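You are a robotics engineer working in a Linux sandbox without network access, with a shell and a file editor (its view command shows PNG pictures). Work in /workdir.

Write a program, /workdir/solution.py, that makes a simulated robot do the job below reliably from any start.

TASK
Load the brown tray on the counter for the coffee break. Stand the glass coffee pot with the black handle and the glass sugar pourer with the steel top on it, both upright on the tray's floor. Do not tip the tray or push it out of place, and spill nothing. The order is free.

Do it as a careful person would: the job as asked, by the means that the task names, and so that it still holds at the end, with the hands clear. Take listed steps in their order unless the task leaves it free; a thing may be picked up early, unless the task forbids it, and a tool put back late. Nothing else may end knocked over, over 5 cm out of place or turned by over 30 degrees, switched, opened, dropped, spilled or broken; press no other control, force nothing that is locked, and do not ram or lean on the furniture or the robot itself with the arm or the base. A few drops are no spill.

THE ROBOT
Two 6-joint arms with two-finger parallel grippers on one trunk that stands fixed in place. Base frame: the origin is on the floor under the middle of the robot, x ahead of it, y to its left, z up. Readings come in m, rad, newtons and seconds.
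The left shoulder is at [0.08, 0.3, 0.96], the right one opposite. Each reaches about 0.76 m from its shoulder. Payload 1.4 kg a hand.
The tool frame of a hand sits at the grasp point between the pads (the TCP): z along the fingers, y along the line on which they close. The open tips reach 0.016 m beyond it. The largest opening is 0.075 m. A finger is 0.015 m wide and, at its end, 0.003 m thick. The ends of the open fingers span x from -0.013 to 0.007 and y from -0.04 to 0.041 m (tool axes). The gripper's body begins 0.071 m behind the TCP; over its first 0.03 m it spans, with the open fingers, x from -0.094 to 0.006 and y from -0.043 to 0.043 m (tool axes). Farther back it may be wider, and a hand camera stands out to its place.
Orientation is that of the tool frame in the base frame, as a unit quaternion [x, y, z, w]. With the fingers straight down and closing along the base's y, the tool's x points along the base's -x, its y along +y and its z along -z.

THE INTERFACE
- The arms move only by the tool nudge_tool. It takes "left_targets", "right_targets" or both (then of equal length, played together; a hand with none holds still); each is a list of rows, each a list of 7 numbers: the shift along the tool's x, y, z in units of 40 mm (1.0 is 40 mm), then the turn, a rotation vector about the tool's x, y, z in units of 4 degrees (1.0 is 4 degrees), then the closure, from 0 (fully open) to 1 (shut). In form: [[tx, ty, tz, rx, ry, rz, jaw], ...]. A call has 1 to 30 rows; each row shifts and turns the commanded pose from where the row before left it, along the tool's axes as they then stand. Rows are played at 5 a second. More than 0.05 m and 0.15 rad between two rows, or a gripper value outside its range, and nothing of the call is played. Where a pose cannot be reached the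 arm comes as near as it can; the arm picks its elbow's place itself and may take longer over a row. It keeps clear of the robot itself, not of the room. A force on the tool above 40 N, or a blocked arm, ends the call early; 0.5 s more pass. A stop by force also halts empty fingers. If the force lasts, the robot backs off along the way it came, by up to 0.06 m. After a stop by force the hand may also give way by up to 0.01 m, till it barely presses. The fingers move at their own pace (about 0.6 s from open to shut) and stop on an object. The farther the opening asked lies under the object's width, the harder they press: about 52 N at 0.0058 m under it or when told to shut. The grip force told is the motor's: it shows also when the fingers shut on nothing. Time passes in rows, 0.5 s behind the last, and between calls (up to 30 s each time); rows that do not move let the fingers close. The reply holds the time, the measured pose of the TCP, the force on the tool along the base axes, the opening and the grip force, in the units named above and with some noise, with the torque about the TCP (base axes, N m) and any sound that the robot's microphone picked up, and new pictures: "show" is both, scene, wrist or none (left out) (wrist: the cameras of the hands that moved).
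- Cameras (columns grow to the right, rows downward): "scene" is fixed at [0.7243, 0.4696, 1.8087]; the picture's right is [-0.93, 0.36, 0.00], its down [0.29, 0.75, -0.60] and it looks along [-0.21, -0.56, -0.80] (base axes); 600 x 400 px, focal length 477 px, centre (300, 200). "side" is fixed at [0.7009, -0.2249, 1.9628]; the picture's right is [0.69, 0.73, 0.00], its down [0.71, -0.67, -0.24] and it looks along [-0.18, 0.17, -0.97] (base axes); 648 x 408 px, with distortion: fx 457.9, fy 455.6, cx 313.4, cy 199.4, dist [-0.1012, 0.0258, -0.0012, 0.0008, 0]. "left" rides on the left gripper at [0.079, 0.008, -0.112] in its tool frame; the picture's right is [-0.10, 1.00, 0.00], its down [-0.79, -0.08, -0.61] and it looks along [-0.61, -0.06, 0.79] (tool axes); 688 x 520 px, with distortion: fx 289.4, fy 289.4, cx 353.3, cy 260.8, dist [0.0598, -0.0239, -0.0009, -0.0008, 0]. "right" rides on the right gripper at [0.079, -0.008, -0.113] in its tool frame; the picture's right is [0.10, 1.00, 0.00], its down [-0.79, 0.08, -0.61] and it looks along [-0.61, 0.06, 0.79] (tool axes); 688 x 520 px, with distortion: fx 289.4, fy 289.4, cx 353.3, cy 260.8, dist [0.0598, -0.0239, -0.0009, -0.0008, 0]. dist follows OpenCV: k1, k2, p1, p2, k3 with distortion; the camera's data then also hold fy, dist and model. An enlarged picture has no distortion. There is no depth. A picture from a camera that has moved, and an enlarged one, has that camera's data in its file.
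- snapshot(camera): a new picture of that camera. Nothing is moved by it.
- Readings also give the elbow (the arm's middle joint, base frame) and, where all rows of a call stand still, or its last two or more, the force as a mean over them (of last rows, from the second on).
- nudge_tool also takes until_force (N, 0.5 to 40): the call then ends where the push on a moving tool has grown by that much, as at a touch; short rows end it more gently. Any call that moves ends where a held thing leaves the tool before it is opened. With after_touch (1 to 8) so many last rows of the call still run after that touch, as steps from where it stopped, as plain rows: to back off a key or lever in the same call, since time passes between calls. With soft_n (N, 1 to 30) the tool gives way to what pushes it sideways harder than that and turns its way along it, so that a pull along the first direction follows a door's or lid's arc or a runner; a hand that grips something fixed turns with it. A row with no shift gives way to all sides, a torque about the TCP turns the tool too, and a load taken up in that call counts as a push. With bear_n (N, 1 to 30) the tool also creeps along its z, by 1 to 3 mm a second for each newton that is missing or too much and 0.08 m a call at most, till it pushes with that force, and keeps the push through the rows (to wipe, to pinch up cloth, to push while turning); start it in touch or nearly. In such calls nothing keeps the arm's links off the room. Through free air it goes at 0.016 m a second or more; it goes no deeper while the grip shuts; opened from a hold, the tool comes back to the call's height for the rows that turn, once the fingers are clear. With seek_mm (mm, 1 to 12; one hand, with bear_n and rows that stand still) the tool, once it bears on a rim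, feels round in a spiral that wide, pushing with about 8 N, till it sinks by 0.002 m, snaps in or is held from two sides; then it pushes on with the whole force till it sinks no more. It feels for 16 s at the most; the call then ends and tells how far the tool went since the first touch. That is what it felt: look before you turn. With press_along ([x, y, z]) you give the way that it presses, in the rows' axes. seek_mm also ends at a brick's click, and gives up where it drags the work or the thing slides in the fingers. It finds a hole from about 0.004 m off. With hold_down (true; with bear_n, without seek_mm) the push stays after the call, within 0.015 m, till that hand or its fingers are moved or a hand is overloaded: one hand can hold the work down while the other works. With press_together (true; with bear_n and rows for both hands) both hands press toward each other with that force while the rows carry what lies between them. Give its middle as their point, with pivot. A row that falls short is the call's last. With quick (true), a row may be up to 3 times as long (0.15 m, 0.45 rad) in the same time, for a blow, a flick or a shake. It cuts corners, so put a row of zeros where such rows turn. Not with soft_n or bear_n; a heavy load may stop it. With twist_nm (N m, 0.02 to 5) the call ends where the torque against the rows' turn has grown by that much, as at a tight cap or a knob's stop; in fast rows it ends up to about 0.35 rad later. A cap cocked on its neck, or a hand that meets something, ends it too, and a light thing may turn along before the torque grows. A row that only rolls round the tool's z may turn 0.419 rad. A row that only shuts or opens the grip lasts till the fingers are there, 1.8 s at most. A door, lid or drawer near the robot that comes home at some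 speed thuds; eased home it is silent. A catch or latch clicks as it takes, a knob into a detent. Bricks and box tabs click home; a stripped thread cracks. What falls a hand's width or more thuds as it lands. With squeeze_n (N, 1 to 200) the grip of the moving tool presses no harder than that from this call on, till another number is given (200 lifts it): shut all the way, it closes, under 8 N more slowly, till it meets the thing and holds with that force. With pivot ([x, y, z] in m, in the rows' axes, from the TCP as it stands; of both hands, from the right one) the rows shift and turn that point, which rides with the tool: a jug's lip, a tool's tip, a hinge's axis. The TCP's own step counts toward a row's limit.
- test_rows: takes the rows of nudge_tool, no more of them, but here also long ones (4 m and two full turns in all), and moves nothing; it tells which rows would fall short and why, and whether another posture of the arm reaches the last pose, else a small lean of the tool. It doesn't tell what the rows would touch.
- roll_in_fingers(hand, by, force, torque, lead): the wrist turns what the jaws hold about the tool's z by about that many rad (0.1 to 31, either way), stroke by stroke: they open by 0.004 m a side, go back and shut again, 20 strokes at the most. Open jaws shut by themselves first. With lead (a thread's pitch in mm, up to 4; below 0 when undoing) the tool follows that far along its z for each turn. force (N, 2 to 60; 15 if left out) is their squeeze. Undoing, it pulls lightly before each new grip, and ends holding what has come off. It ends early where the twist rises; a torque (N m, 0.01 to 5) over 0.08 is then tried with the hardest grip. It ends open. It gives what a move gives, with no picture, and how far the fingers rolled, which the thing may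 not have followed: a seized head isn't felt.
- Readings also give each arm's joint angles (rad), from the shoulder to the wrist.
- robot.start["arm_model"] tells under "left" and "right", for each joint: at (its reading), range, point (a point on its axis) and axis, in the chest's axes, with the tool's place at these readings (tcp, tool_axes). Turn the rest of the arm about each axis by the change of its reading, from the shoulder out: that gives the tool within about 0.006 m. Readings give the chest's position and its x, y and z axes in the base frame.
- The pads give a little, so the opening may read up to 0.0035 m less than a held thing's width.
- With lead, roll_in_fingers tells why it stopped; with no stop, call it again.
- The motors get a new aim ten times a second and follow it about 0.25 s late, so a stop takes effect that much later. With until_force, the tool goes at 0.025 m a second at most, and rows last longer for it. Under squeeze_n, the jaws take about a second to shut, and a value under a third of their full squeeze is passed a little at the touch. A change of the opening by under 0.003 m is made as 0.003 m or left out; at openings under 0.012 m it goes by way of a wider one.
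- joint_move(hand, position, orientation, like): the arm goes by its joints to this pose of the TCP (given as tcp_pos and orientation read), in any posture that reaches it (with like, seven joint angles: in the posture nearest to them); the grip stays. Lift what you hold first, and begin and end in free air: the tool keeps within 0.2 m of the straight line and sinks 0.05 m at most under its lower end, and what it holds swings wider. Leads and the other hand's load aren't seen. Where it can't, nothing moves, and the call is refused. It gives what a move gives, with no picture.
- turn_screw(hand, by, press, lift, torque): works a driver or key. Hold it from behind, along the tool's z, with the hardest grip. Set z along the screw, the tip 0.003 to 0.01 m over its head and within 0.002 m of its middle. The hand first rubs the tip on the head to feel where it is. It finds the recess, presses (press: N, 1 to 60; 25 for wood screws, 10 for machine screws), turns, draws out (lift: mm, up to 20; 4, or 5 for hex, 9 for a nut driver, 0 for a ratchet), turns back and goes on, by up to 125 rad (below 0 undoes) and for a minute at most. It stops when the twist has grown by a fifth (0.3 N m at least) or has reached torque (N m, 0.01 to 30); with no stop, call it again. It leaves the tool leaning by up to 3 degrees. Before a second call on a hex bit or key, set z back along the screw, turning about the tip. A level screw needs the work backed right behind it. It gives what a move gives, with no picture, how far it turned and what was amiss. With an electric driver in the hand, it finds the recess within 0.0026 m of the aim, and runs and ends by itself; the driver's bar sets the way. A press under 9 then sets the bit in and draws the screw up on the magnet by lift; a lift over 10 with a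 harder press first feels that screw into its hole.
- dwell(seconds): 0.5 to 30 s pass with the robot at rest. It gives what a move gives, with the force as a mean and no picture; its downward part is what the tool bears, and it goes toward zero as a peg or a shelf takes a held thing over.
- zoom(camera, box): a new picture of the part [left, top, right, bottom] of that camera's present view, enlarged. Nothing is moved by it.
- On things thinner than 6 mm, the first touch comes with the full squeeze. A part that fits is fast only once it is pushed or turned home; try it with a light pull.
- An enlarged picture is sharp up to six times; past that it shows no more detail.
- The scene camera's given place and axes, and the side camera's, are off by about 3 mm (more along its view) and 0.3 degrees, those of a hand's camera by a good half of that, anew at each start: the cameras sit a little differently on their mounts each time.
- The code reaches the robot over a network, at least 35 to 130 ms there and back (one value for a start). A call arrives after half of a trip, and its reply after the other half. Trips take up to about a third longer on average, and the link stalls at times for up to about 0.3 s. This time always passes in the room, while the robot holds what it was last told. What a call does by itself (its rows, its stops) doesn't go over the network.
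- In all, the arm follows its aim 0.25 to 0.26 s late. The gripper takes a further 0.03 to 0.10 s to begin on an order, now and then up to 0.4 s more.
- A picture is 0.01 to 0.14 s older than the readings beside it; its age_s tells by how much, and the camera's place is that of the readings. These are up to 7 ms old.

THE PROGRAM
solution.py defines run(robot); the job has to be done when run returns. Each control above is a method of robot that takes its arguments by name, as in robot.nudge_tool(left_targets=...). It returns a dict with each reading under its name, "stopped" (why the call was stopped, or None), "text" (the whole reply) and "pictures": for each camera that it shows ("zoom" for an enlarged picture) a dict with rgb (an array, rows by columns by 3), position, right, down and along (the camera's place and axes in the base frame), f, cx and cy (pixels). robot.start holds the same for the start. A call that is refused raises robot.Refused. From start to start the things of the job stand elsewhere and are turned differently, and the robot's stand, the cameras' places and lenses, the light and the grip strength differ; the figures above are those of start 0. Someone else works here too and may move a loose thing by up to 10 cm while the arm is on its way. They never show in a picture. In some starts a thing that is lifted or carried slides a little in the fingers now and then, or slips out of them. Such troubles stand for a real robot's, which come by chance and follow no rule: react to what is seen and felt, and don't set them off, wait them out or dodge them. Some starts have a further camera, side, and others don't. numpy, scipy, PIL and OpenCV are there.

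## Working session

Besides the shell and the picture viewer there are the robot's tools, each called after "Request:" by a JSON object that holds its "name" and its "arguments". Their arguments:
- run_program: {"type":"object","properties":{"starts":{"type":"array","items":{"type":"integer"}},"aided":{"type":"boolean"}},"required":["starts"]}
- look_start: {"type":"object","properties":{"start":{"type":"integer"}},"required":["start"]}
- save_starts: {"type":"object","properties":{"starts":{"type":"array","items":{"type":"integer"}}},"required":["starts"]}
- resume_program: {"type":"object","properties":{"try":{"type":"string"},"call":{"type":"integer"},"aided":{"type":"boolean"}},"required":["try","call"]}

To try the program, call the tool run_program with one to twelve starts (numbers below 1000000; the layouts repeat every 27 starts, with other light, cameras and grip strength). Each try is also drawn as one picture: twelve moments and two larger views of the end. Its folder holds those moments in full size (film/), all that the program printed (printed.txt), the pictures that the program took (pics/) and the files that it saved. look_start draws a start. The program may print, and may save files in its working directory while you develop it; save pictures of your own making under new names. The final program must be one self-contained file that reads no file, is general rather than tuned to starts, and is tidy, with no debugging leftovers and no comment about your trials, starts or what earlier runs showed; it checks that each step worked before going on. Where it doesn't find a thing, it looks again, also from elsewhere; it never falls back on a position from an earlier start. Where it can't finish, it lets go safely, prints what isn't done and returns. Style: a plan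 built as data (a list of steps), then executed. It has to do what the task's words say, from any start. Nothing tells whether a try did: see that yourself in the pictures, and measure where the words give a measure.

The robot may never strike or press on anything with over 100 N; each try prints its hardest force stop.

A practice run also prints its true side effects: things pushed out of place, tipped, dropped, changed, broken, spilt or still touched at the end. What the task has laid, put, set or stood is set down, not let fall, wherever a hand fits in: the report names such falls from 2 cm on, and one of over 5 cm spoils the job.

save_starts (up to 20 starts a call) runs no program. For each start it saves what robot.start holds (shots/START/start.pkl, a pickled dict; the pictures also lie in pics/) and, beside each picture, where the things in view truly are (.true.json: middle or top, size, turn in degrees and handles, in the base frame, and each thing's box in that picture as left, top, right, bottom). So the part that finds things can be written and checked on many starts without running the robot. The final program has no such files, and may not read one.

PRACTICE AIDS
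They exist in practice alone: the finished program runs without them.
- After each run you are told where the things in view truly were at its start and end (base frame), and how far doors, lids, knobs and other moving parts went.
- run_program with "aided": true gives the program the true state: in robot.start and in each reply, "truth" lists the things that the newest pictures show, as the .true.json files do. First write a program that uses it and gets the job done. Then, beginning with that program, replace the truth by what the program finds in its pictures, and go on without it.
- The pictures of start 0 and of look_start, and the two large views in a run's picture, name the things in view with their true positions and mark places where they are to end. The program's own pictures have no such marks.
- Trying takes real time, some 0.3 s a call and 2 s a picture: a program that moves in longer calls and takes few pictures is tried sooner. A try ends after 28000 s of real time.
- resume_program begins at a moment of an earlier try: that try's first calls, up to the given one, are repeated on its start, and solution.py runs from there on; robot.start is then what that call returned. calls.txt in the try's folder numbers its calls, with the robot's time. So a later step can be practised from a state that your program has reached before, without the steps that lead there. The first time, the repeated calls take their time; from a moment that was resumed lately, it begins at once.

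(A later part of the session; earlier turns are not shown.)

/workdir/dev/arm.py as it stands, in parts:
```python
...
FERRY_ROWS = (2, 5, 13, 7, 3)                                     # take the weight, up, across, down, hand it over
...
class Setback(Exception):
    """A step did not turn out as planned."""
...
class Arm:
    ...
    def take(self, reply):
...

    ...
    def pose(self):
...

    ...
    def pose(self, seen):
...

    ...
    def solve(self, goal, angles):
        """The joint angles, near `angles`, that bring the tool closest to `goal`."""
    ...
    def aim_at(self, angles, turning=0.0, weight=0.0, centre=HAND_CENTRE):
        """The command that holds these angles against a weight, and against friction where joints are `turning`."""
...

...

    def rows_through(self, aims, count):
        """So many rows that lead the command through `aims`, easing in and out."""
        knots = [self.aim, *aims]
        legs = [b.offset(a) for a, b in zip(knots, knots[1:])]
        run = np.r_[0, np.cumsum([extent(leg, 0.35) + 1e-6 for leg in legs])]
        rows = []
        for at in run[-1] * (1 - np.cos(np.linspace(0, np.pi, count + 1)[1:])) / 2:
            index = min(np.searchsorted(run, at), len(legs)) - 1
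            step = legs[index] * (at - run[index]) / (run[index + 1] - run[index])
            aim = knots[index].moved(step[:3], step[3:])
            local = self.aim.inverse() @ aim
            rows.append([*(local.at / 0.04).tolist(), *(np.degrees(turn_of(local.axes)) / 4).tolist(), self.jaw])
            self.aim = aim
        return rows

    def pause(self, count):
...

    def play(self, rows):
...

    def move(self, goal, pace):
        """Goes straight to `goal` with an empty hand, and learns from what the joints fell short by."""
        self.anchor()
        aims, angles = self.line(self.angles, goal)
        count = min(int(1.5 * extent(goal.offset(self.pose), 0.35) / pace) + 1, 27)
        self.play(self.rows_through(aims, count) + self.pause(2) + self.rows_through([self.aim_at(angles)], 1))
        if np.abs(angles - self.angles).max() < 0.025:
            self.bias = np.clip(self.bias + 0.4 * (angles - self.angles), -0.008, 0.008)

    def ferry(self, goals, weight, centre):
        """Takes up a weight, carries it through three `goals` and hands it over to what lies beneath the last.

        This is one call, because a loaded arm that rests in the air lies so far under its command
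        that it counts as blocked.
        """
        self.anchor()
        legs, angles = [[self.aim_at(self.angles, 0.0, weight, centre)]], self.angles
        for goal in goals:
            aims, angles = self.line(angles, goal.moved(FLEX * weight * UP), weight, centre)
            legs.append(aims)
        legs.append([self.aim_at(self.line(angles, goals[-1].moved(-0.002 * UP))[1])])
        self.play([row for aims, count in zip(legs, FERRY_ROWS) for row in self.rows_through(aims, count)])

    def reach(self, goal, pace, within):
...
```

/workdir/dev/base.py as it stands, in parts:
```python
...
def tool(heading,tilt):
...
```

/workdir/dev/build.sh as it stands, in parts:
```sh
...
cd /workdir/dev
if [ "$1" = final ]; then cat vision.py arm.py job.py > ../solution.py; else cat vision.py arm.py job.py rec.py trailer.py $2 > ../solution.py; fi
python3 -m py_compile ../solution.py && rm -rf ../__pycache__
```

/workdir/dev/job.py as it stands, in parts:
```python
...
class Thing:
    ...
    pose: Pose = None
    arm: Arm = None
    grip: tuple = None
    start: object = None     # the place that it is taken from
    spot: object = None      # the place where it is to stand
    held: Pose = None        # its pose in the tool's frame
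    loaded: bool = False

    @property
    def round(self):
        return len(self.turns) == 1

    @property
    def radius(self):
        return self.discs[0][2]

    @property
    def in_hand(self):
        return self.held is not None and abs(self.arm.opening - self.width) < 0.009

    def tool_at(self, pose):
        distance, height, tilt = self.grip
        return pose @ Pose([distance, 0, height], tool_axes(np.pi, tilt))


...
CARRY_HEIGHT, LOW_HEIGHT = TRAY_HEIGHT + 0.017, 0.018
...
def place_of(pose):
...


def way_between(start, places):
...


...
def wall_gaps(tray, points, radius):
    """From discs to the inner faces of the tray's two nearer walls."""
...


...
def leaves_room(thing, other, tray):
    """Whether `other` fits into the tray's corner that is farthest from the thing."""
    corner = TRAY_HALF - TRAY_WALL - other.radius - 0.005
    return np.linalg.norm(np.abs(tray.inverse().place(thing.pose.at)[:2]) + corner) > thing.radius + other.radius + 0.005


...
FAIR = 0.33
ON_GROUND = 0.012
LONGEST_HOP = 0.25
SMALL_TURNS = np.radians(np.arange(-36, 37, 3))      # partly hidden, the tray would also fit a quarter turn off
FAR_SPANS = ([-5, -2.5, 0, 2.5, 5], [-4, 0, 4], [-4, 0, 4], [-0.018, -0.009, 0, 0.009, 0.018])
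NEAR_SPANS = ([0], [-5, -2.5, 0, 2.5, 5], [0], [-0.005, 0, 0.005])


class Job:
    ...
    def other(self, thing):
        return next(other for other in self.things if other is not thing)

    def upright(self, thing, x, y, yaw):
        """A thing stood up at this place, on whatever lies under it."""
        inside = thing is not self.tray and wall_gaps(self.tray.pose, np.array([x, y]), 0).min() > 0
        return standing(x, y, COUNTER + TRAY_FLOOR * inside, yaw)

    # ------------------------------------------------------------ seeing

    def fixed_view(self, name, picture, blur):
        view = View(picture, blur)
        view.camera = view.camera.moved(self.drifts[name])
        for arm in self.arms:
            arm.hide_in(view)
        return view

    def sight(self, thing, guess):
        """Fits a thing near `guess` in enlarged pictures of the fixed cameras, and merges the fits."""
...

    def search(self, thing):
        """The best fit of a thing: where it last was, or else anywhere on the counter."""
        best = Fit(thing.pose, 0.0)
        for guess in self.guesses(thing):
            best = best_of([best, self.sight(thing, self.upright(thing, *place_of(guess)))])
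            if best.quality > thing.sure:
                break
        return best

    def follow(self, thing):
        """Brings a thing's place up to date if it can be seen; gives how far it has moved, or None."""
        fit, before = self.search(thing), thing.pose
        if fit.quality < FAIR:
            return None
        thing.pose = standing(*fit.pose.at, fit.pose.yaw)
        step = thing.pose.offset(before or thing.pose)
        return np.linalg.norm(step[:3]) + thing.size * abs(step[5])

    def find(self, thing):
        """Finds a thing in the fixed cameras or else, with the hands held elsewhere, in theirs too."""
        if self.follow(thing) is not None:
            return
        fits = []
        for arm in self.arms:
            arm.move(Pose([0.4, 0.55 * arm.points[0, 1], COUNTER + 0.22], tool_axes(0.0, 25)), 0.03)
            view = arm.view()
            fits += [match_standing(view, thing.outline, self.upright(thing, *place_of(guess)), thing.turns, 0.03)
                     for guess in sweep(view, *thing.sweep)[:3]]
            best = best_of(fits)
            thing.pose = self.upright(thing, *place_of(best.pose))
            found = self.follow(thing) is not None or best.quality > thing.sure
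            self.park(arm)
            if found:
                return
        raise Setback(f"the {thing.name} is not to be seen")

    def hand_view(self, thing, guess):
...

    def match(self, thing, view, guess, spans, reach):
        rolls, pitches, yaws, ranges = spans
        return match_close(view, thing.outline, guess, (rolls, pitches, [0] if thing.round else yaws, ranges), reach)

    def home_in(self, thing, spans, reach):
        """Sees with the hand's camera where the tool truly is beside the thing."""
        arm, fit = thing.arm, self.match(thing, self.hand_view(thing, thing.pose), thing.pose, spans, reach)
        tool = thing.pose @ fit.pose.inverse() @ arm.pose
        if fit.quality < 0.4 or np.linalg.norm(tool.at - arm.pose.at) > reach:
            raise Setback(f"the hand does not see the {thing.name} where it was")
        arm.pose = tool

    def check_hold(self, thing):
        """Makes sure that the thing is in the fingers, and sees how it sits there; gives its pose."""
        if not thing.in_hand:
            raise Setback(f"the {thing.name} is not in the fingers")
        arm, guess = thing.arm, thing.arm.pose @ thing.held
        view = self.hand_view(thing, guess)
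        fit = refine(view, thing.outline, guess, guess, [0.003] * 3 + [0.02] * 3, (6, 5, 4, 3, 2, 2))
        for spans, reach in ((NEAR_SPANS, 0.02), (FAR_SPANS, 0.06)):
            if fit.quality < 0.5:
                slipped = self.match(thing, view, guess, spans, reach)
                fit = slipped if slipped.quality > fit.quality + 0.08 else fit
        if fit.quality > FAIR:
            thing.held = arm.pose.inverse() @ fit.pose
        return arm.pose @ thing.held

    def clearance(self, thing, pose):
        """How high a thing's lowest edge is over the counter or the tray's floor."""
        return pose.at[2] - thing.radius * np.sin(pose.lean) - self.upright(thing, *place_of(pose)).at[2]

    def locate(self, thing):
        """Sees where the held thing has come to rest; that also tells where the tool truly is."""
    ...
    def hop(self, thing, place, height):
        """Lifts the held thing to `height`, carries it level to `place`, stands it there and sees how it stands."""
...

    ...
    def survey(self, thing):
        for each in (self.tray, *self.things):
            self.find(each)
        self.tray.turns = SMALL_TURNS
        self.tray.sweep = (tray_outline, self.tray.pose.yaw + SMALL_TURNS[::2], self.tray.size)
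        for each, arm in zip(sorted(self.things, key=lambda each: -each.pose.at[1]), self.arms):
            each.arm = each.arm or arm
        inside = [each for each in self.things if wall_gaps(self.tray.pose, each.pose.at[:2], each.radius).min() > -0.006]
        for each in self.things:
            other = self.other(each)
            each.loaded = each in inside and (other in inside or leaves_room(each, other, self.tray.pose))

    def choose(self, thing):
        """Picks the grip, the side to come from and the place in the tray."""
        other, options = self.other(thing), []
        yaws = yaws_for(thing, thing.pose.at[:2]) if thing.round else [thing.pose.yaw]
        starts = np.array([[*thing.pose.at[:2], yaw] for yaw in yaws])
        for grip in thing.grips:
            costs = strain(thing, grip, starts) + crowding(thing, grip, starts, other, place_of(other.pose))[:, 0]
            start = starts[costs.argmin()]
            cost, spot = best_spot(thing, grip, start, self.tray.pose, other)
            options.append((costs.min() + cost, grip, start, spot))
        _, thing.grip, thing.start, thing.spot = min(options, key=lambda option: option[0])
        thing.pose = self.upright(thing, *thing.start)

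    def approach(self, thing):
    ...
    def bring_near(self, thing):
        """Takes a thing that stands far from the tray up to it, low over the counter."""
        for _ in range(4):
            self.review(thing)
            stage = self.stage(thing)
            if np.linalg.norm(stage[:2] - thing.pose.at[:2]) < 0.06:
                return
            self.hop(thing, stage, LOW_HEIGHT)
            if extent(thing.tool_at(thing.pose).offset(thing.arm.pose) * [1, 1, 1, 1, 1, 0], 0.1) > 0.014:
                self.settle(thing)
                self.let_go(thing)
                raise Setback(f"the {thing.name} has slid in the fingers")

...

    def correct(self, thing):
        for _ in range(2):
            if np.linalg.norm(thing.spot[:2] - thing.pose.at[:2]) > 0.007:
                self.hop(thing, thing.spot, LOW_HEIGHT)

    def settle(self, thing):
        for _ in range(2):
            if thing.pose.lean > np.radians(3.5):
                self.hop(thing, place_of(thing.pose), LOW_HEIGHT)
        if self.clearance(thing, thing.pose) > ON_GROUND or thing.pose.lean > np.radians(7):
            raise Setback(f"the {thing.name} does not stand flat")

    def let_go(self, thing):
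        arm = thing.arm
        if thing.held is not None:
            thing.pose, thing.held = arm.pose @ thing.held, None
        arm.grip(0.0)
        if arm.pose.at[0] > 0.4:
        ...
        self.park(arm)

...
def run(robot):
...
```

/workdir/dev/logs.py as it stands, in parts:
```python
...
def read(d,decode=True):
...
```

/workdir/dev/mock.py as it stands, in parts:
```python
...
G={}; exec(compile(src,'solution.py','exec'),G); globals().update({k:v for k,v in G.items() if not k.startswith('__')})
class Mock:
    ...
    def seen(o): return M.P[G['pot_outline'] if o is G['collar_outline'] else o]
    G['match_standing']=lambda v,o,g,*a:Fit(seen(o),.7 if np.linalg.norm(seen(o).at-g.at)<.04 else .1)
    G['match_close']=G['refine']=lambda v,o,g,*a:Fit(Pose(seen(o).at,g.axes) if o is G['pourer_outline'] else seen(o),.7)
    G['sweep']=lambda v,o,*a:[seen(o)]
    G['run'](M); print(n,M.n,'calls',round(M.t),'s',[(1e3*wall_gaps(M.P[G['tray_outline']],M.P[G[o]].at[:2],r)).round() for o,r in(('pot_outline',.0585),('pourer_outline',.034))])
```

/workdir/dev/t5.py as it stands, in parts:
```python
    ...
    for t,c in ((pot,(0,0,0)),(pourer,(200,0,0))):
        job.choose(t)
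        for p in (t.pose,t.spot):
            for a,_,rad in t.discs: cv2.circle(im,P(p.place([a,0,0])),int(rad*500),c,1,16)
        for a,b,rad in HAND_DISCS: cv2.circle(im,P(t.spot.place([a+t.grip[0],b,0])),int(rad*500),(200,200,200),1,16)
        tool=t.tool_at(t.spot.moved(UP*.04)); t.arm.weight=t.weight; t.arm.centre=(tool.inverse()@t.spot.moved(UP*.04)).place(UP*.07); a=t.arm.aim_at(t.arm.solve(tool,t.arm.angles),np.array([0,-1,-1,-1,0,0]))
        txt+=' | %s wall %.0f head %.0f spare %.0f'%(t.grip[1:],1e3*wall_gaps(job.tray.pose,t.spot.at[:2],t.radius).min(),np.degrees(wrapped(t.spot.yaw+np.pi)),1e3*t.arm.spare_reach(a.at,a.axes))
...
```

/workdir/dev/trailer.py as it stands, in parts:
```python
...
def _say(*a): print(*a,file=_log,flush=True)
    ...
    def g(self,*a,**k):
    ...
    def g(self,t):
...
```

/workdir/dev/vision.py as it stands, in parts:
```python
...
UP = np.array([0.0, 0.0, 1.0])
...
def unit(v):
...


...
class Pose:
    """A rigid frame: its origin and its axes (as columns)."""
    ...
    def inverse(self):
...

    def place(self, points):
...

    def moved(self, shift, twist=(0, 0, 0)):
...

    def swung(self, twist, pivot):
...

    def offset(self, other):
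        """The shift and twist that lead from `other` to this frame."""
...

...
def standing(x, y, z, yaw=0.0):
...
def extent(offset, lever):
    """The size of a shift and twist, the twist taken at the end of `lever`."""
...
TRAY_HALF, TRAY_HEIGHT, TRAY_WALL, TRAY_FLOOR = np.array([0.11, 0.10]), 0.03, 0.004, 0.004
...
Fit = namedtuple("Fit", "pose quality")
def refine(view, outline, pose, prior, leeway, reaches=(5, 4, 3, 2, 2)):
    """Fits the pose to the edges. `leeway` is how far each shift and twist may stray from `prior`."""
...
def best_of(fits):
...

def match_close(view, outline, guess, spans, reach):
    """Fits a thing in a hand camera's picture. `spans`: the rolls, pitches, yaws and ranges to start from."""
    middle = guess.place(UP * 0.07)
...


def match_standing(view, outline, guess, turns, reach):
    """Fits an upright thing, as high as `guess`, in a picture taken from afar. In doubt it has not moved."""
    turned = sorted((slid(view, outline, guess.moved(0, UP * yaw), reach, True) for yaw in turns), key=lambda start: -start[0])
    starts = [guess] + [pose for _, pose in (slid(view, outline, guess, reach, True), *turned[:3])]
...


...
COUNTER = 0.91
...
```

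```bash
cd /workdir/dev && python3 - <<'EOF'
s=open('t5.py').read()
s=s.replace("        job.choose(t)\n","        job.choose(t); t.spot=job.upright(t,*t.spot)\n")
s=s.replace("t.arm.weight=t.weight; t.arm.centre=(tool.inverse()@t.spot.moved(UP*.04)).place(UP*.07); a=t.arm.aim_at(t.arm.solve(tool,t.arm.angles),np.array([0,-1,-1,-1,0,0]))","a=t.arm.aim_at(t.arm.solve(tool,t.arm.angles),np.array([0,-1,-1,-1,0,0]),t.weight,(tool.inverse()@t.spot.moved(UP*.04)).place(UP*.07))")
s=s.replace("t.spot.moved(UP*.04)","t.spot.moved(UP*.047)")
open('t5.py','w').write(s)
EOF
python3 t5.py
```

```text
0  | (0.107, 72) wall 13 head -12 spare 12 | (0.06, 57) wall 16 head 31 spare 34 gap 19 0.5s
1  | (0.107, 72) wall 16 head -38 spare 65 | (0.077, 64) wall 13 head 25 spare 112 gap 20 1.3s
2  | (0.107, 72) wall 16 head -13 spare 61 | (0.06, 57) wall 16 head 23 spare 107 gap 18 1.1s
3  | (0.107, 72) wall 16 head -30 spare 76 | (0.06, 57) wall 16 head 25 spare 70 gap 16 1.0s
4  | (0.11, 79) wall 10 head -27 spare 7 | (0.06, 57) wall 13 head 8 spare 105 gap 12 0.4s
5  | (0.107, 72) wall 16 head -28 spare 53 | (0.06, 57) wall 16 head 20 spare 113 gap 18 1.2s
6  | (0.107, 72) wall 13 head -28 spare 63 | (0.06, 57) wall 16 head 25 spare 47 gap 18 0.8s
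7  | (0.107, 72) wall 16 head -25 spare 101 | (0.06, 57) wall 16 head 31 spare 61 gap 18 1.0s
8  | (0.107, 72) wall 16 head -15 spare 69 | (0.06, 57) wall 16 head 26 spare 69 gap 16 0.9s
9  | (0.107, 72) wall 16 head -20 spare 79 | (0.06, 57) wall 16 head 28 spare 65 gap 18 0.9s
10  | (0.107, 72) wall 16 head -14 spare 50 | (0.06, 57) wall 16 head 21 spare 113 gap 18 1.1s
11  | (0.107, 72) wall 16 head -21 spare 79 | (0.06, 57) wall 16 head 27 spare 73 gap 18 1.0s
12  | (0.107, 72) wall 16 head -13 spare 86 | (0.06, 57) wall 16 head 28 spare 70 gap 18 0.9s
13  | (0.107, 72) wall 16 head -11 spare 60 | (0.06, 57) wall 16 head 24 spare 87 gap 18 1.1s
14  | (0.107, 72) wall 13 head -20 spare 122 | (0.06, 57) wall 16 head 31 spare 76 gap 18 1.0s
15  | (0.107, 72) wall 13 head -24 spare 39 | (0.06, 57) wall 16 head 21 spare 53 gap 18 0.7s
16  | (0.107, 72) wall 16 head -22 spare 73 | (0.06, 57) wall 16 head 26 spare 72 gap 18 0.9s
17  | (0.107, 72) wall 13 head -21 spare 67 | (0.06, 57) wall 16 head 25 spare 47 gap 18 0.7s
18  | (0.107, 72) wall 13 head -26 spare 70 | (0.06, 57) wall 16 head 15 spare 90 gap 18 1.1s
19  | (0.107, 72) wall 16 head -7 spare 89 | (0.06, 57) wall 16 head 34 spare 48 gap 16 1.0s
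20  | (0.107, 72) wall 16 head -30 spare 76 | (0.06, 57) wall 16 head 25 spare 70 gap 16 0.9s
21  | (0.107, 72) wall 16 head -13 spare 58 | (0.06, 57) wall 16 head 22 spare 102 gap 18 1.2s
22  | (0.107, 72) wall 16 head -9 spare 79 | (0.06, 57) wall 16 head 26 spare 83 gap 18 1.0s
23  | (0.107, 72) wall 16 head -24 spare 44 | (0.06, 57) wall 16 head 22 spare 76 gap 18 0.9s
24  | (0.107, 72) wall 16 head -32 spare 54 | (0.06, 57) wall 16 head 23 spare 87 gap 18 1.1s
25  | (0.107, 72) wall 13 head -11 spare 52 | (0.077, 64) wall 16 head 29 spare 82 gap 18 1.0s
26  | (0.107, 72) wall 16 head -17 spare 67 | (0.06, 57) wall 16 head 25 spare 81 gap 18 1.0s
```

```bash
cd /workdir/dev && python3 - <<'EOF'
s=open('arm.py').read()
s=s.replace('''    def rows_through(self, aims, count):
        """So many rows that lead the command through `aims`, easing in and out."""''','''    def rows_through(self, aims, pace, most):
        """Rows that lead the command through `aims`, easing in and out: by `pace` each, if `most` rows allow it."""''')
s=s.replace('''        rows = []
        for at in''','''        count, rows = min(int(1.5 * run[-1] / pace) + 1, most), []
        for at in''')
s=s.replace('''        count = min(int(1.5 * extent(goal.offset(self.pose), 0.35) / pace) + 1, 27)
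        self.play(self.rows_through(aims, count) + self.pause(2) + self.rows_through([self.aim_at(angles)], 1))
''','''        self.play(self.rows_through(aims, pace, 27) + self.pause(2) + self.rows_through([self.aim_at(angles)], pace, 1))
''')
s=s.replace('''        self.play([row for aims, count in zip(legs, FERRY_ROWS) for row in self.rows_through(aims, count)])
''','''        self.play([row for aims, most in zip(legs, FERRY_ROWS) for row in self.rows_through(aims, 0.004, most)])
        if extent(self.aim.offset(self.read), 0.35) > 0.02:
            self.move(self.pose, 0.015)
''')
s=s.replace('''        that it counts as blocked.
''','''        that it counts as blocked. If the hand is held up at the end, it stops pressing.
''')
open('arm.py','w').write(s)

s=open('vision.py').read()
a=s.index('def match_close('); b=s.index('def match_standing(')
s=s[:a]+'''def around(view, guess, spans):
    """Poses near `guess`, by all of the rolls, pitches, yaws and ranges in `spans`."""
    middle = guess.place(UP * 0.07)
    ahead = unit(middle - view.camera.at)
    across = unit(np.cross(UP, ahead))
    return [guess.swung(np.radians(roll * ahead + pitch * across + yaw * UP), middle).moved(ahead * farther)
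            for roll, pitch, yaw, farther in itertools.product(*spans)]


def match_close(view, outline, guesses, reach):
    """Fits a thing in a hand camera's picture, within `reach` of one of the guesses."""
    starts = sorted((slid(view, outline, guess, reach, False) for guess in guesses), key=lambda start: -start[0])
    leeway = [0.03, 0.03, 0.03, 0.08, 0.08, 0.1]
    return best_of(refine(view, outline, pose, pose, leeway, (6, 5, 4, 3, 2, 2)) for _, pose in starts[:6])


'''+s[b:]
s=s.replace('"""Fits an upright thing, as high as `guess`,','"""Fits a thing that stands as high as `guess`,')
s=s.replace('''    turned = sorted((slid(view, outline, guess.moved(0, UP * yaw), reach, True) for yaw in turns), key=lambda start: -start[0])''','''    turned = sorted((slid(view, outline, guess @ standing(0, 0, 0, yaw), reach, True) for yaw in turns),
                    key=lambda start: -start[0])''')
open('vision.py','w').write(s)

s=open('job.py').read()
s=s.replace('''    def tool_at(self, pose):''','''    @property
    def slid(self):
        """Whether it sits in the fingers far from how it was taken."""
        return extent(self.tool_at(self.held).offset(standing(0, 0, 0)), 0.1) > 0.014

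    def tool_at(self, pose):''')
s=s.replace('''    # ------------------------------------------------------------ seeing
''','''    def propped(self, thing, pose):
        """The ways in which a thing near `pose` could lean on the tray's rim."""
        gaps = wall_gaps(self.tray.pose, pose.at[:2], 0)
        if thing is self.tray or abs(gaps.min()) > thing.radius + 0.02:
            return []
        lean = np.arcsin(min(0.45, TRAY_HEIGHT / (thing.radius + abs(gaps.min()))))
        level = standing(*pose.at[:2], COUNTER + thing.radius * np.sin(lean), pose.yaw)
        return [level.moved(0, way * lean * self.tray.pose.axes[:, 1 - gaps.argmin()]) for way in (1, -1)]

    # ------------------------------------------------------------ seeing
''')
a=s.index('    def search(self'); b=s.index('    def find(self')
s=s[:a]+'''    def search(self, thing):
        """The best fit of a thing: where it last was, or else anywhere on the counter; upright, or else propped."""
        best = Fit(thing.pose, 0.0)
        for guess in self.guesses(thing):
            fit = self.sight(thing, self.upright(thing, *place_of(guess)))
            if fit.quality < thing.sure + 0.1 or fit.pose.lean > LEANING:
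                leaning = [self.sight(thing, pose) for pose in self.propped(thing, guess)]
                fit = best_of([fit, *(each for each in leaning if each.quality > fit.quality + 0.05)])
            best = best_of([best, fit])
            if best.quality > thing.sure:
                break
        return best

    def follow(self, thing):
        """Brings a thing's place up to date if it can be seen; gives how far it has moved, or None."""
        fit, before = self.search(thing), thing.pose
        if fit.quality < FAIR:
            return None
        thing.pose = fit.pose if fit.pose.lean > LEANING else self.upright(thing, *place_of(fit.pose))
        step = thing.pose.offset(before or thing.pose)
        return np.linalg.norm(step[:3]) + thing.size * abs(step[5])

'''+s[b:]
a=s.index('    def match(self'); b=s.index('    def clearance(')
s=s[:a]+'''    def home_in(self, thing, spans, reach):
        """Sees with the hand's camera where the tool truly is beside the thing."""
        arm, view = thing.arm, self.hand_view(thing, thing.pose)
        rolls, pitches, yaws, ranges = spans
        guesses = around(view, thing.pose, (rolls, pitches, [0] if thing.round else yaws, ranges))
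        fit = match_close(view, thing.outline, guesses, reach)
        tool = thing.pose @ fit.pose.inverse() @ arm.pose
        if fit.quality < 0.4 or np.linalg.norm(tool.at - arm.pose.at) > reach:
            raise Setback(f"the hand does not see the {thing.name} where it was")
        arm.pose = tool

    def check_hold(self, thing):
        """Makes sure that the thing is in the fingers, and sees how it sits there; gives its pose."""
        if not thing.in_hand:
            raise Setback(f"the {thing.name} is not in the fingers")
        tool = thing.arm.pose
        guess = tool @ thing.held
        view = self.hand_view(thing, guess)
        fit = refine(view, thing.outline, guess, guess, [0.003] * 3 + [0.02] * 3, (6, 5, 4, 3, 2, 2))
        if fit.quality < 0.5:
            slips = [guess.moved(-drop * guess.axes[:, 2]).swung(pitch * tool.axes[:, 1], tool.at) for drop, pitch in SLIPS]
            slipped = match_close(view, thing.outline, slips, 0.012)
            fit = slipped if slipped.quality > fit.quality + 0.1 else fit
        if fit.quality > FAIR:
            thing.held = tool.inverse() @ fit.pose
        return tool @ thing.held

'''+s[b:]
s=s.replace('''NEAR_SPANS = ([0], [-5, -2.5, 0, 2.5, 5], [0], [-0.005, 0, 0.005])
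''','''NEAR_SPANS = ([0], [-5, -2.5, 0, 2.5, 5], [0], [-0.005, 0, 0.005])
SLIPS = list(itertools.product(np.arange(0, 0.075, 0.008), np.radians(np.arange(-15, 16, 3))))
''')
s=s.replace('''ON_GROUND = 0.012
''','''ON_GROUND = 0.012
LEANING = np.radians(7)
''')
s=s.replace("inside = [each for each in self.things if wall_gaps(self.tray.pose, each.pose.at[:2], each.radius).min() > -0.006]","inside = [each for each in self.things if each.pose.lean < LEANING\n                  and wall_gaps(self.tray.pose, each.pose.at[:2], each.radius).min() > -0.006]")
s=s.replace("        thing.pose = self.upright(thing, *thing.start)\n","        thing.pose = thing.pose @ standing(0, 0, 0, thing.start[2] - thing.pose.yaw)\n")
s=s.replace("other.radius - 0.005\n","other.radius - 0.006\n").replace("other.radius + 0.005\n","other.radius + 0.006\n")
s=s.replace('''            if extent(thing.tool_at(thing.pose).offset(thing.arm.pose) * [1, 1, 1, 1, 1, 0], 0.1) > 0.014:
''','''            if thing.slid:
''')
a=s.index('    def correct(self'); b=s.index('    def let_go(')
s=s[:a]+'''    def correct(self, thing):
        for _ in range(2):
            if np.linalg.norm(thing.spot[:2] - thing.pose.at[:2]) > 0.007 and not thing.slid:
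                self.hop(thing, thing.spot, LOW_HEIGHT)

    def settle(self, thing):
        """Rights a thing that has come down on an edge of its foot."""
        for _ in range(2):
            if thing.pose.lean > np.radians(3.5) and self.clearance(thing, thing.pose) < ON_GROUND:
                thing.arm.move(self.upright(thing, *place_of(thing.pose)) @ thing.held.inverse(), 0.006)
                self.locate(thing)
        if self.clearance(thing, thing.pose) > ON_GROUND or thing.pose.lean > LEANING:
            raise Setback(f"the {thing.name} does not stand flat")

'''+s[b:]
open('job.py','w').write(s)
s=open('mock.py').read()
s=s.replace("G['match_close']=G['refine']=lambda v,o,g,*a:Fit(Pose(seen(o).at,g.axes) if o is G['pourer_outline'] else seen(o),.7)","G['refine']=lambda v,o,g,*a:Fit(Pose(seen(o).at,g.axes) if o is G['pourer_outline'] else seen(o),.7)\n    G['match_close']=lambda v,o,g,*a:G['refine'](v,o,g[len(g)//2])")
open('mock.py','w').write(s)
EOF
./build.sh dev && python3 mock.py "[(7,0.3),(4,0.3),(16,0.3)]"; python3 - <<'EOF'
import sys; sys.path.insert(0,'/workdir/dev')
from logs import read
L=read('/workdir/runs/029_start31',False)
for i in range(86,112): print(i,L[i][0],L[i][1],L[i][2].get('camera'),L[i][3].get('right_width'),L[i][3].get('right_finger_force'),L[i][3].get('right_contact_force'))
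EOF
```

```text
put_in: trouble
put_in: trouble
Both things stand on the tray.
7 30 calls 78 s [array([16., 16.]), array([17., 16.])]
bring_near: trouble
put_in: trouble
Both things stand on the tray.
4 38 calls 100 s [array([35., 10.]), array([13., 13.])]
Both things stand on the tray.
16 27 calls 74 s [array([16., 16.]), array([16., 16.])]
86 approach sugar pourer snapshot right None None None
87 approach sugar pourer nudge_tool None 0.0751 0.0 [-5.5, 1.4, -0.5]
88 approach sugar pourer snapshot right None None None
89 grasp sugar pourer nudge_tool None 0.0615 54.7 [-0.5, -0.4, -0.8]
90 grasp sugar pourer snapshot right None None None
91 bring_near sugar pourer zoom scene None None None
92 bring_near sugar pourer zoom side None None None
93 bring_near sugar pourer zoom scene None None None
94 bring_near sugar pourer zoom side None None None
95 put_in sugar pourer nudge_tool None 0.053 52.3 [1.3, 0.7, 8.1]
96 put_in sugar pourer snapshot right None None None
97 put_in sugar pourer zoom scene None None None
98 put_in sugar pourer zoom side None None None
99 correct sugar pourer snapshot right None None None
100 correct sugar pourer zoom scene None None None
101 correct sugar pourer zoom side None None None
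102 bring_near sugar pourer zoom scene None None None
103 bring_near sugar pourer zoom side None None None
104 bring_near sugar pourer zoom scene None None None
105 bring_near sugar pourer zoom side None None None
106 put_in sugar pourer joint_move None 0.053 52.4 [-0.3, -0.2, 0.5]
107 put_in sugar pourer nudge_tool None 0.0 42.3 [-2.9, 0.3, 0.5]
108 let_go sugar pourer joint_move None 0.0 42.1 [0.4, 0.0, 0.3]
109 let_go sugar pourer nudge_tool None 0.0751 0.1 [0.1, 0.3, 0.4]
110 let_go sugar pourer nudge_tool None 0.0751 0.1 [-2.4, 0.2, -1.4]
111 let_go sugar pourer nudge_tool None 0.0751 0.0 [0.7, 0.3, 0.6]
```

```bash
cd /workdir/dev && sed -i 's/if fit.quality < thing.sure + 0.1 or fit.pose.lean > LEANING:/if fit.quality < thing.sure or fit.pose.lean > LEANING \/ 2:/' job.py && cat > holdtest.py <<'EOF'
import sys,time
from logs import read
exec(''.join(open(f).read() for f in('vision.py','arm.py','job.py')))
from camerr import tp as _tp
np.set_printoptions(precision=1,suppress=True,linewidth=200)
def go(run,idx,side,k):
    L=read('../runs/'+run); T={}; st={}
    class R: start=L[0][3]
    job=Job(R); thing=job.things[k]; arm=thing.arm=job.arms[side=='right']; name=['glass carafe','sugar pourer'][k]
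    for i,(tag,fn,kw,r) in enumerate(L[:idx[-1]+1]):
        for o in r.get('truth',[]): T[o['name']]=o
        if fn in('nudge_tool','joint_move'): arm.take(r)
        if i in idx:
            R.snapshot=staticmethod(lambda camera:r); t=_tp(T['fruit tray']); job.tray.pose=Pose(t.at,t.axes)
            if i==idx[0]:
                t=_tp(T[name]); thing.pose=Pose(t.at,t.axes)
                if k: thing.pose=standing(*t.at,np.arctan2(*-arm.read.axes[1::-1,2]))
                job.home_in(thing,FAR_SPANS,.06); thing.held=arm.pose.inverse()@thing.pose
            before=arm.pose@thing.held; t0=time.time(); now=job.check_hold(thing)
            print(run,i,'d',now.offset(before)*[1e3,1e3,1e3,57,57,57],'lean %.1f/%d'%(np.degrees(now.lean),T[name]['tilt']),'err',(now.place(UP*thing.height/2)-_tp(T[name]).place(UP*thing.height/2))*1e3,'%.1fs'%(time.time()-t0))
go('029_start31',[90,96],'right',1); go('029_start31',[49,55,63],'left',0); go('029_start7',[62,68],'left',0)
EOF
python3 holdtest.py
cat > exp_rim.py <<'EOF'

_put=Job.put_in; _done=[]
def put_in(self,t):
    if not _done and not t.round:
        _done.append(1); a=place_of(t.pose); w=way_between(a,t.spot); P=a+np.linspace(0,1,200)[:,None]*w
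        d=wall_gaps(self.tray.pose,P[:,:2],0).min(1); want=[0.03,-0.03,0.008][int(abs(self.tray.pose.at[1])*1e3+.5)//30%3]
        self.hop(t,P[np.argmax(d>want)],CARRY_HEIGHT); _say('ON RIM',want); self.let_go(t); raise Setback('left on the rim for a test')
    _put(self,t)
Job.put_in=put_in
EOF
./build.sh dev exp_rim.py; python3 -c "
for n,y in((16,15),(26,39),(21,71),(13,51),(11,10),(18,69)): print(n,[0.03,-0.03,0.008][y//30%3])"
```

```text
029_start31 90 d [ 0.   0.   0.   0.2 -0.1  0. ] lean 0.2/0 err [-0.  -0.2  0. ] 0.0s
029_start31 96 d [-29.   -7.5 -57.7  -3.8  20.9  -1.1] lean 10.1/9 err [-1.   0.6 -2.5] 2.3s
16 0.03
26 -0.03
21 0.008
13 -0.03
11 0.03
18 0.008Traceback (most recent call last):
  File "/workdir/dev/holdtest.py", line 21, in <module>
    go('029_start31',[90,96],'right',1); go('029_start31',[49,55,63],'left',0); go('029_start7',[62,68],'left',0)
                                         ~~^^^^^^^^^^^^^^^^^^^^^^^^^^^^^^^^^^^
  File "/workdir/dev/holdtest.py", line 18, in go
    job.home_in(thing,FAR_SPANS,.06); thing.held=arm.pose.inverse()@thing.pose
    ~~~~~~~~~~~^^^^^^^^^^^^^^^^^^^^^
  File "<string>", line 899, in home_in
Setback: the hand does not see the coffee pot where it was
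```

Request:
{"name": "run_program", "arguments": {"starts": [16,26,21], "aided": true}}

```text
start 16: the program ran to its end; ended at 238 s after 161 calls; force stops 0; side effects: none; picture: runs/030_start16/film.png
truly, at the start (base frame, m): glass carafe middle [0.602, 0.19, 0.982], turned 180.0 degrees; fruit tray middle [0.637, -0.015, 0.925], turned 179.0 degrees; sugar pourer middle [0.572, -0.378, 0.977], turned 9.0 degrees; dishwasher start key middle [0.474, -0.106, 0.826], slid to -0.0 (shut 0.0, open 0.002); dishwasher cancel key middle [0.474, -0.036, 0.826], slid to -0.0 (shut 0.0, open 0.002)
truly, at the end (base frame, m): glass carafe middle [0.65, 0.03, 0.986], turned 164.0 degrees; fruit tray middle [0.637, -0.014, 0.925], turned 179.0 degrees; sugar pourer middle [0.588, -0.056, 0.981], turned 43.0 degrees; dishwasher start key middle [0.474, -0.106, 0.826], slid to -0.0 (shut 0.0, open 0.002); dishwasher cancel key middle [0.474, -0.036, 0.826], slid to -0.0 (shut 0.0, open 0.002)
truly, parts that move: dishwasher start key slides from 0 (shut) to 2 (open) mm: -0 at the start, -0 to -0 on the way, -0 at the end; dishwasher cancel key slides from 0 (shut) to 2 (open) mm: -0 at the start, -0 to -0 on the way, -0 at the end; carafe brewer lid turns from 0 (shut) to 75 (open) degrees: -0 at the start, -0 to -0 on the way, -0 at the end; carafe brewer twelve oz key slides from 0 (shut) to 2 (open) mm: -0 at the start, -0 to -0 on the way, -0 at the end; carafe brewer sixteen oz key slides from 0 (shut) to 2 (open) mm: -0 at the start, -0 to -0 on the way, -0 at the end; carafe brewer twenty-two oz key slides from 0 (shut) to 2 (open) mm: -0 at the start, -0 to -0 on the way, -0 at the end; pod brewer lid turns from 0 (shut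) to 75 (open) degrees: -0 at the start, -0 to -0 on the way, -0 at the end; pod brewer six oz key slides from 0 (shut) to 2 (open) mm: -0 at the start, -0 to -0 on the way, -0 at the end
put_in: left on the rim for a test
Both things stand on the tray.

start 26: the program ran to its end; ended at 268 s after 170 calls; force stops 0; side effects: none; picture: runs/030_start26/film.png
truly, at the start (base frame, m): glass carafe middle [0.602, 0.19, 0.982], turned 180.0 degrees; fruit tray middle [0.632, -0.039, 0.925], turned 6.0 degrees; sugar pourer middle [0.691, -0.26, 0.977], turned -40.0 degrees; dishwasher start key middle [0.474, -0.106, 0.826], slid to -0.0 (shut 0.0, open 0.002); dishwasher cancel key middle [0.474, -0.036, 0.826], slid to -0.0 (shut 0.0, open 0.002)
truly, at the end (base frame, m): glass carafe middle [0.632, -0.009, 0.986], turned 158.0 degrees; fruit tray middle [0.633, -0.04, 0.925], turned 6.0 degrees; sugar pourer middle [0.581, -0.096, 0.981], turned -24.0 degrees; dishwasher start key middle [0.474, -0.106, 0.826], slid to -0.0 (shut 0.0, open 0.002); dishwasher cancel key middle [0.474, -0.036, 0.826], slid to -0.0 (shut 0.0, open 0.002)
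truly, parts that move: dishwasher start key slides from 0 (shut) to 2 (open) mm: -0 at the start, -0 to -0 on the way, -0 at the end; dishwasher cancel key slides from 0 (shut) to 2 (open) mm: -0 at the start, -0 to -0 on the way, -0 at the end; carafe brewer lid turns from 0 (shut) to 75 (open) degrees: -0 at the start, -0 to -0 on the way, -0 at the end; carafe brewer twelve oz key slides from 0 (shut) to 2 (open) mm: -0 at the start, -0 to -0 on the way, -0 at the end; carafe brewer sixteen oz key slides from 0 (shut) to 2 (open) mm: -0 at the start, -0 to -0 on the way, -0 at the end; carafe brewer twenty-two oz key slides from 0 (shut) to 2 (open) mm: -0 at the start, -0 to -0 on the way, -0 at the end; pod brewer lid turns from 0 (shut) to 75 (open) degrees: -0 at the start, -0 to -0 on the way, -0 at the end; pod brewer six oz key slides from 0 (shut) to 2 (open) mm: -0 at the start, -0 to -0 on the way, -0 at the end
put_in: left on the rim for a test
bring_near: stopped in row 18 (right hand): the held thing left the tool; the commanded pose is now the measured one
Both things stand on the tray.

start 21: the program ran to its end; ended at 267 s after 178 calls; force stops 0; side effects: none; picture: runs/030_start21/film.png
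truly, at the start (base frame, m): glass carafe middle [0.602, 0.14, 0.982], turned 180.0 degrees; fruit tray middle [0.616, -0.071, 0.925], turned -172.0 degrees; sugar pourer middle [0.599, -0.361, 0.977], turned -63.0 degrees; dishwasher start key middle [0.474, -0.156, 0.826], slid to -0.0 (shut 0.0, open 0.002); dishwasher cancel key middle [0.474, -0.086, 0.826], slid to -0.0 (shut 0.0, open 0.002)
truly, at the end (base frame, m): glass carafe middle [0.622, -0.042, 0.986], turned 169.0 degrees; fruit tray middle [0.617, -0.071, 0.925], turned -172.0 degrees; sugar pourer middle [0.566, -0.121, 0.981], turned -34.0 degrees; dishwasher start key middle [0.474, -0.156, 0.826], slid to -0.0 (shut 0.0, open 0.002); dishwasher cancel key middle [0.474, -0.086, 0.826], slid to -0.0 (shut 0.0, open 0.002)
truly, parts that move: dishwasher start key slides from 0 (shut) to 2 (open) mm: -0 at the start, -0 to -0 on the way, -0 at the end; dishwasher cancel key slides from 0 (shut) to 2 (open) mm: -0 at the start, -0 to -0 on the way, -0 at the end; carafe brewer lid turns from 0 (shut) to 75 (open) degrees: -0 at the start, -0 to -0 on the way, -0 at the end; carafe brewer twelve oz key slides from 0 (shut) to 2 (open) mm: -0 at the start, -0 to -0 on the way, -0 at the end; carafe brewer sixteen oz key slides from 0 (shut) to 2 (open) mm: -0 at the start, -0 to -0 on the way, -0 at the end; carafe brewer twenty-two oz key slides from 0 (shut) to 2 (open) mm: -0 at the start, -0 to -0 on the way, -0 at the end; pod brewer lid turns from 0 (shut) to 75 (open) degrees: -0 at the start, -0 to -0 on the way, -0 at the end; pod brewer six oz key slides from 0 (shut) to 2 (open) mm: -0 at the start, -0 to -0 on the way, -0 at the end
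put_in: left on the rim for a test
approach: the coffee pot has moved
Both things stand on the tray.
```

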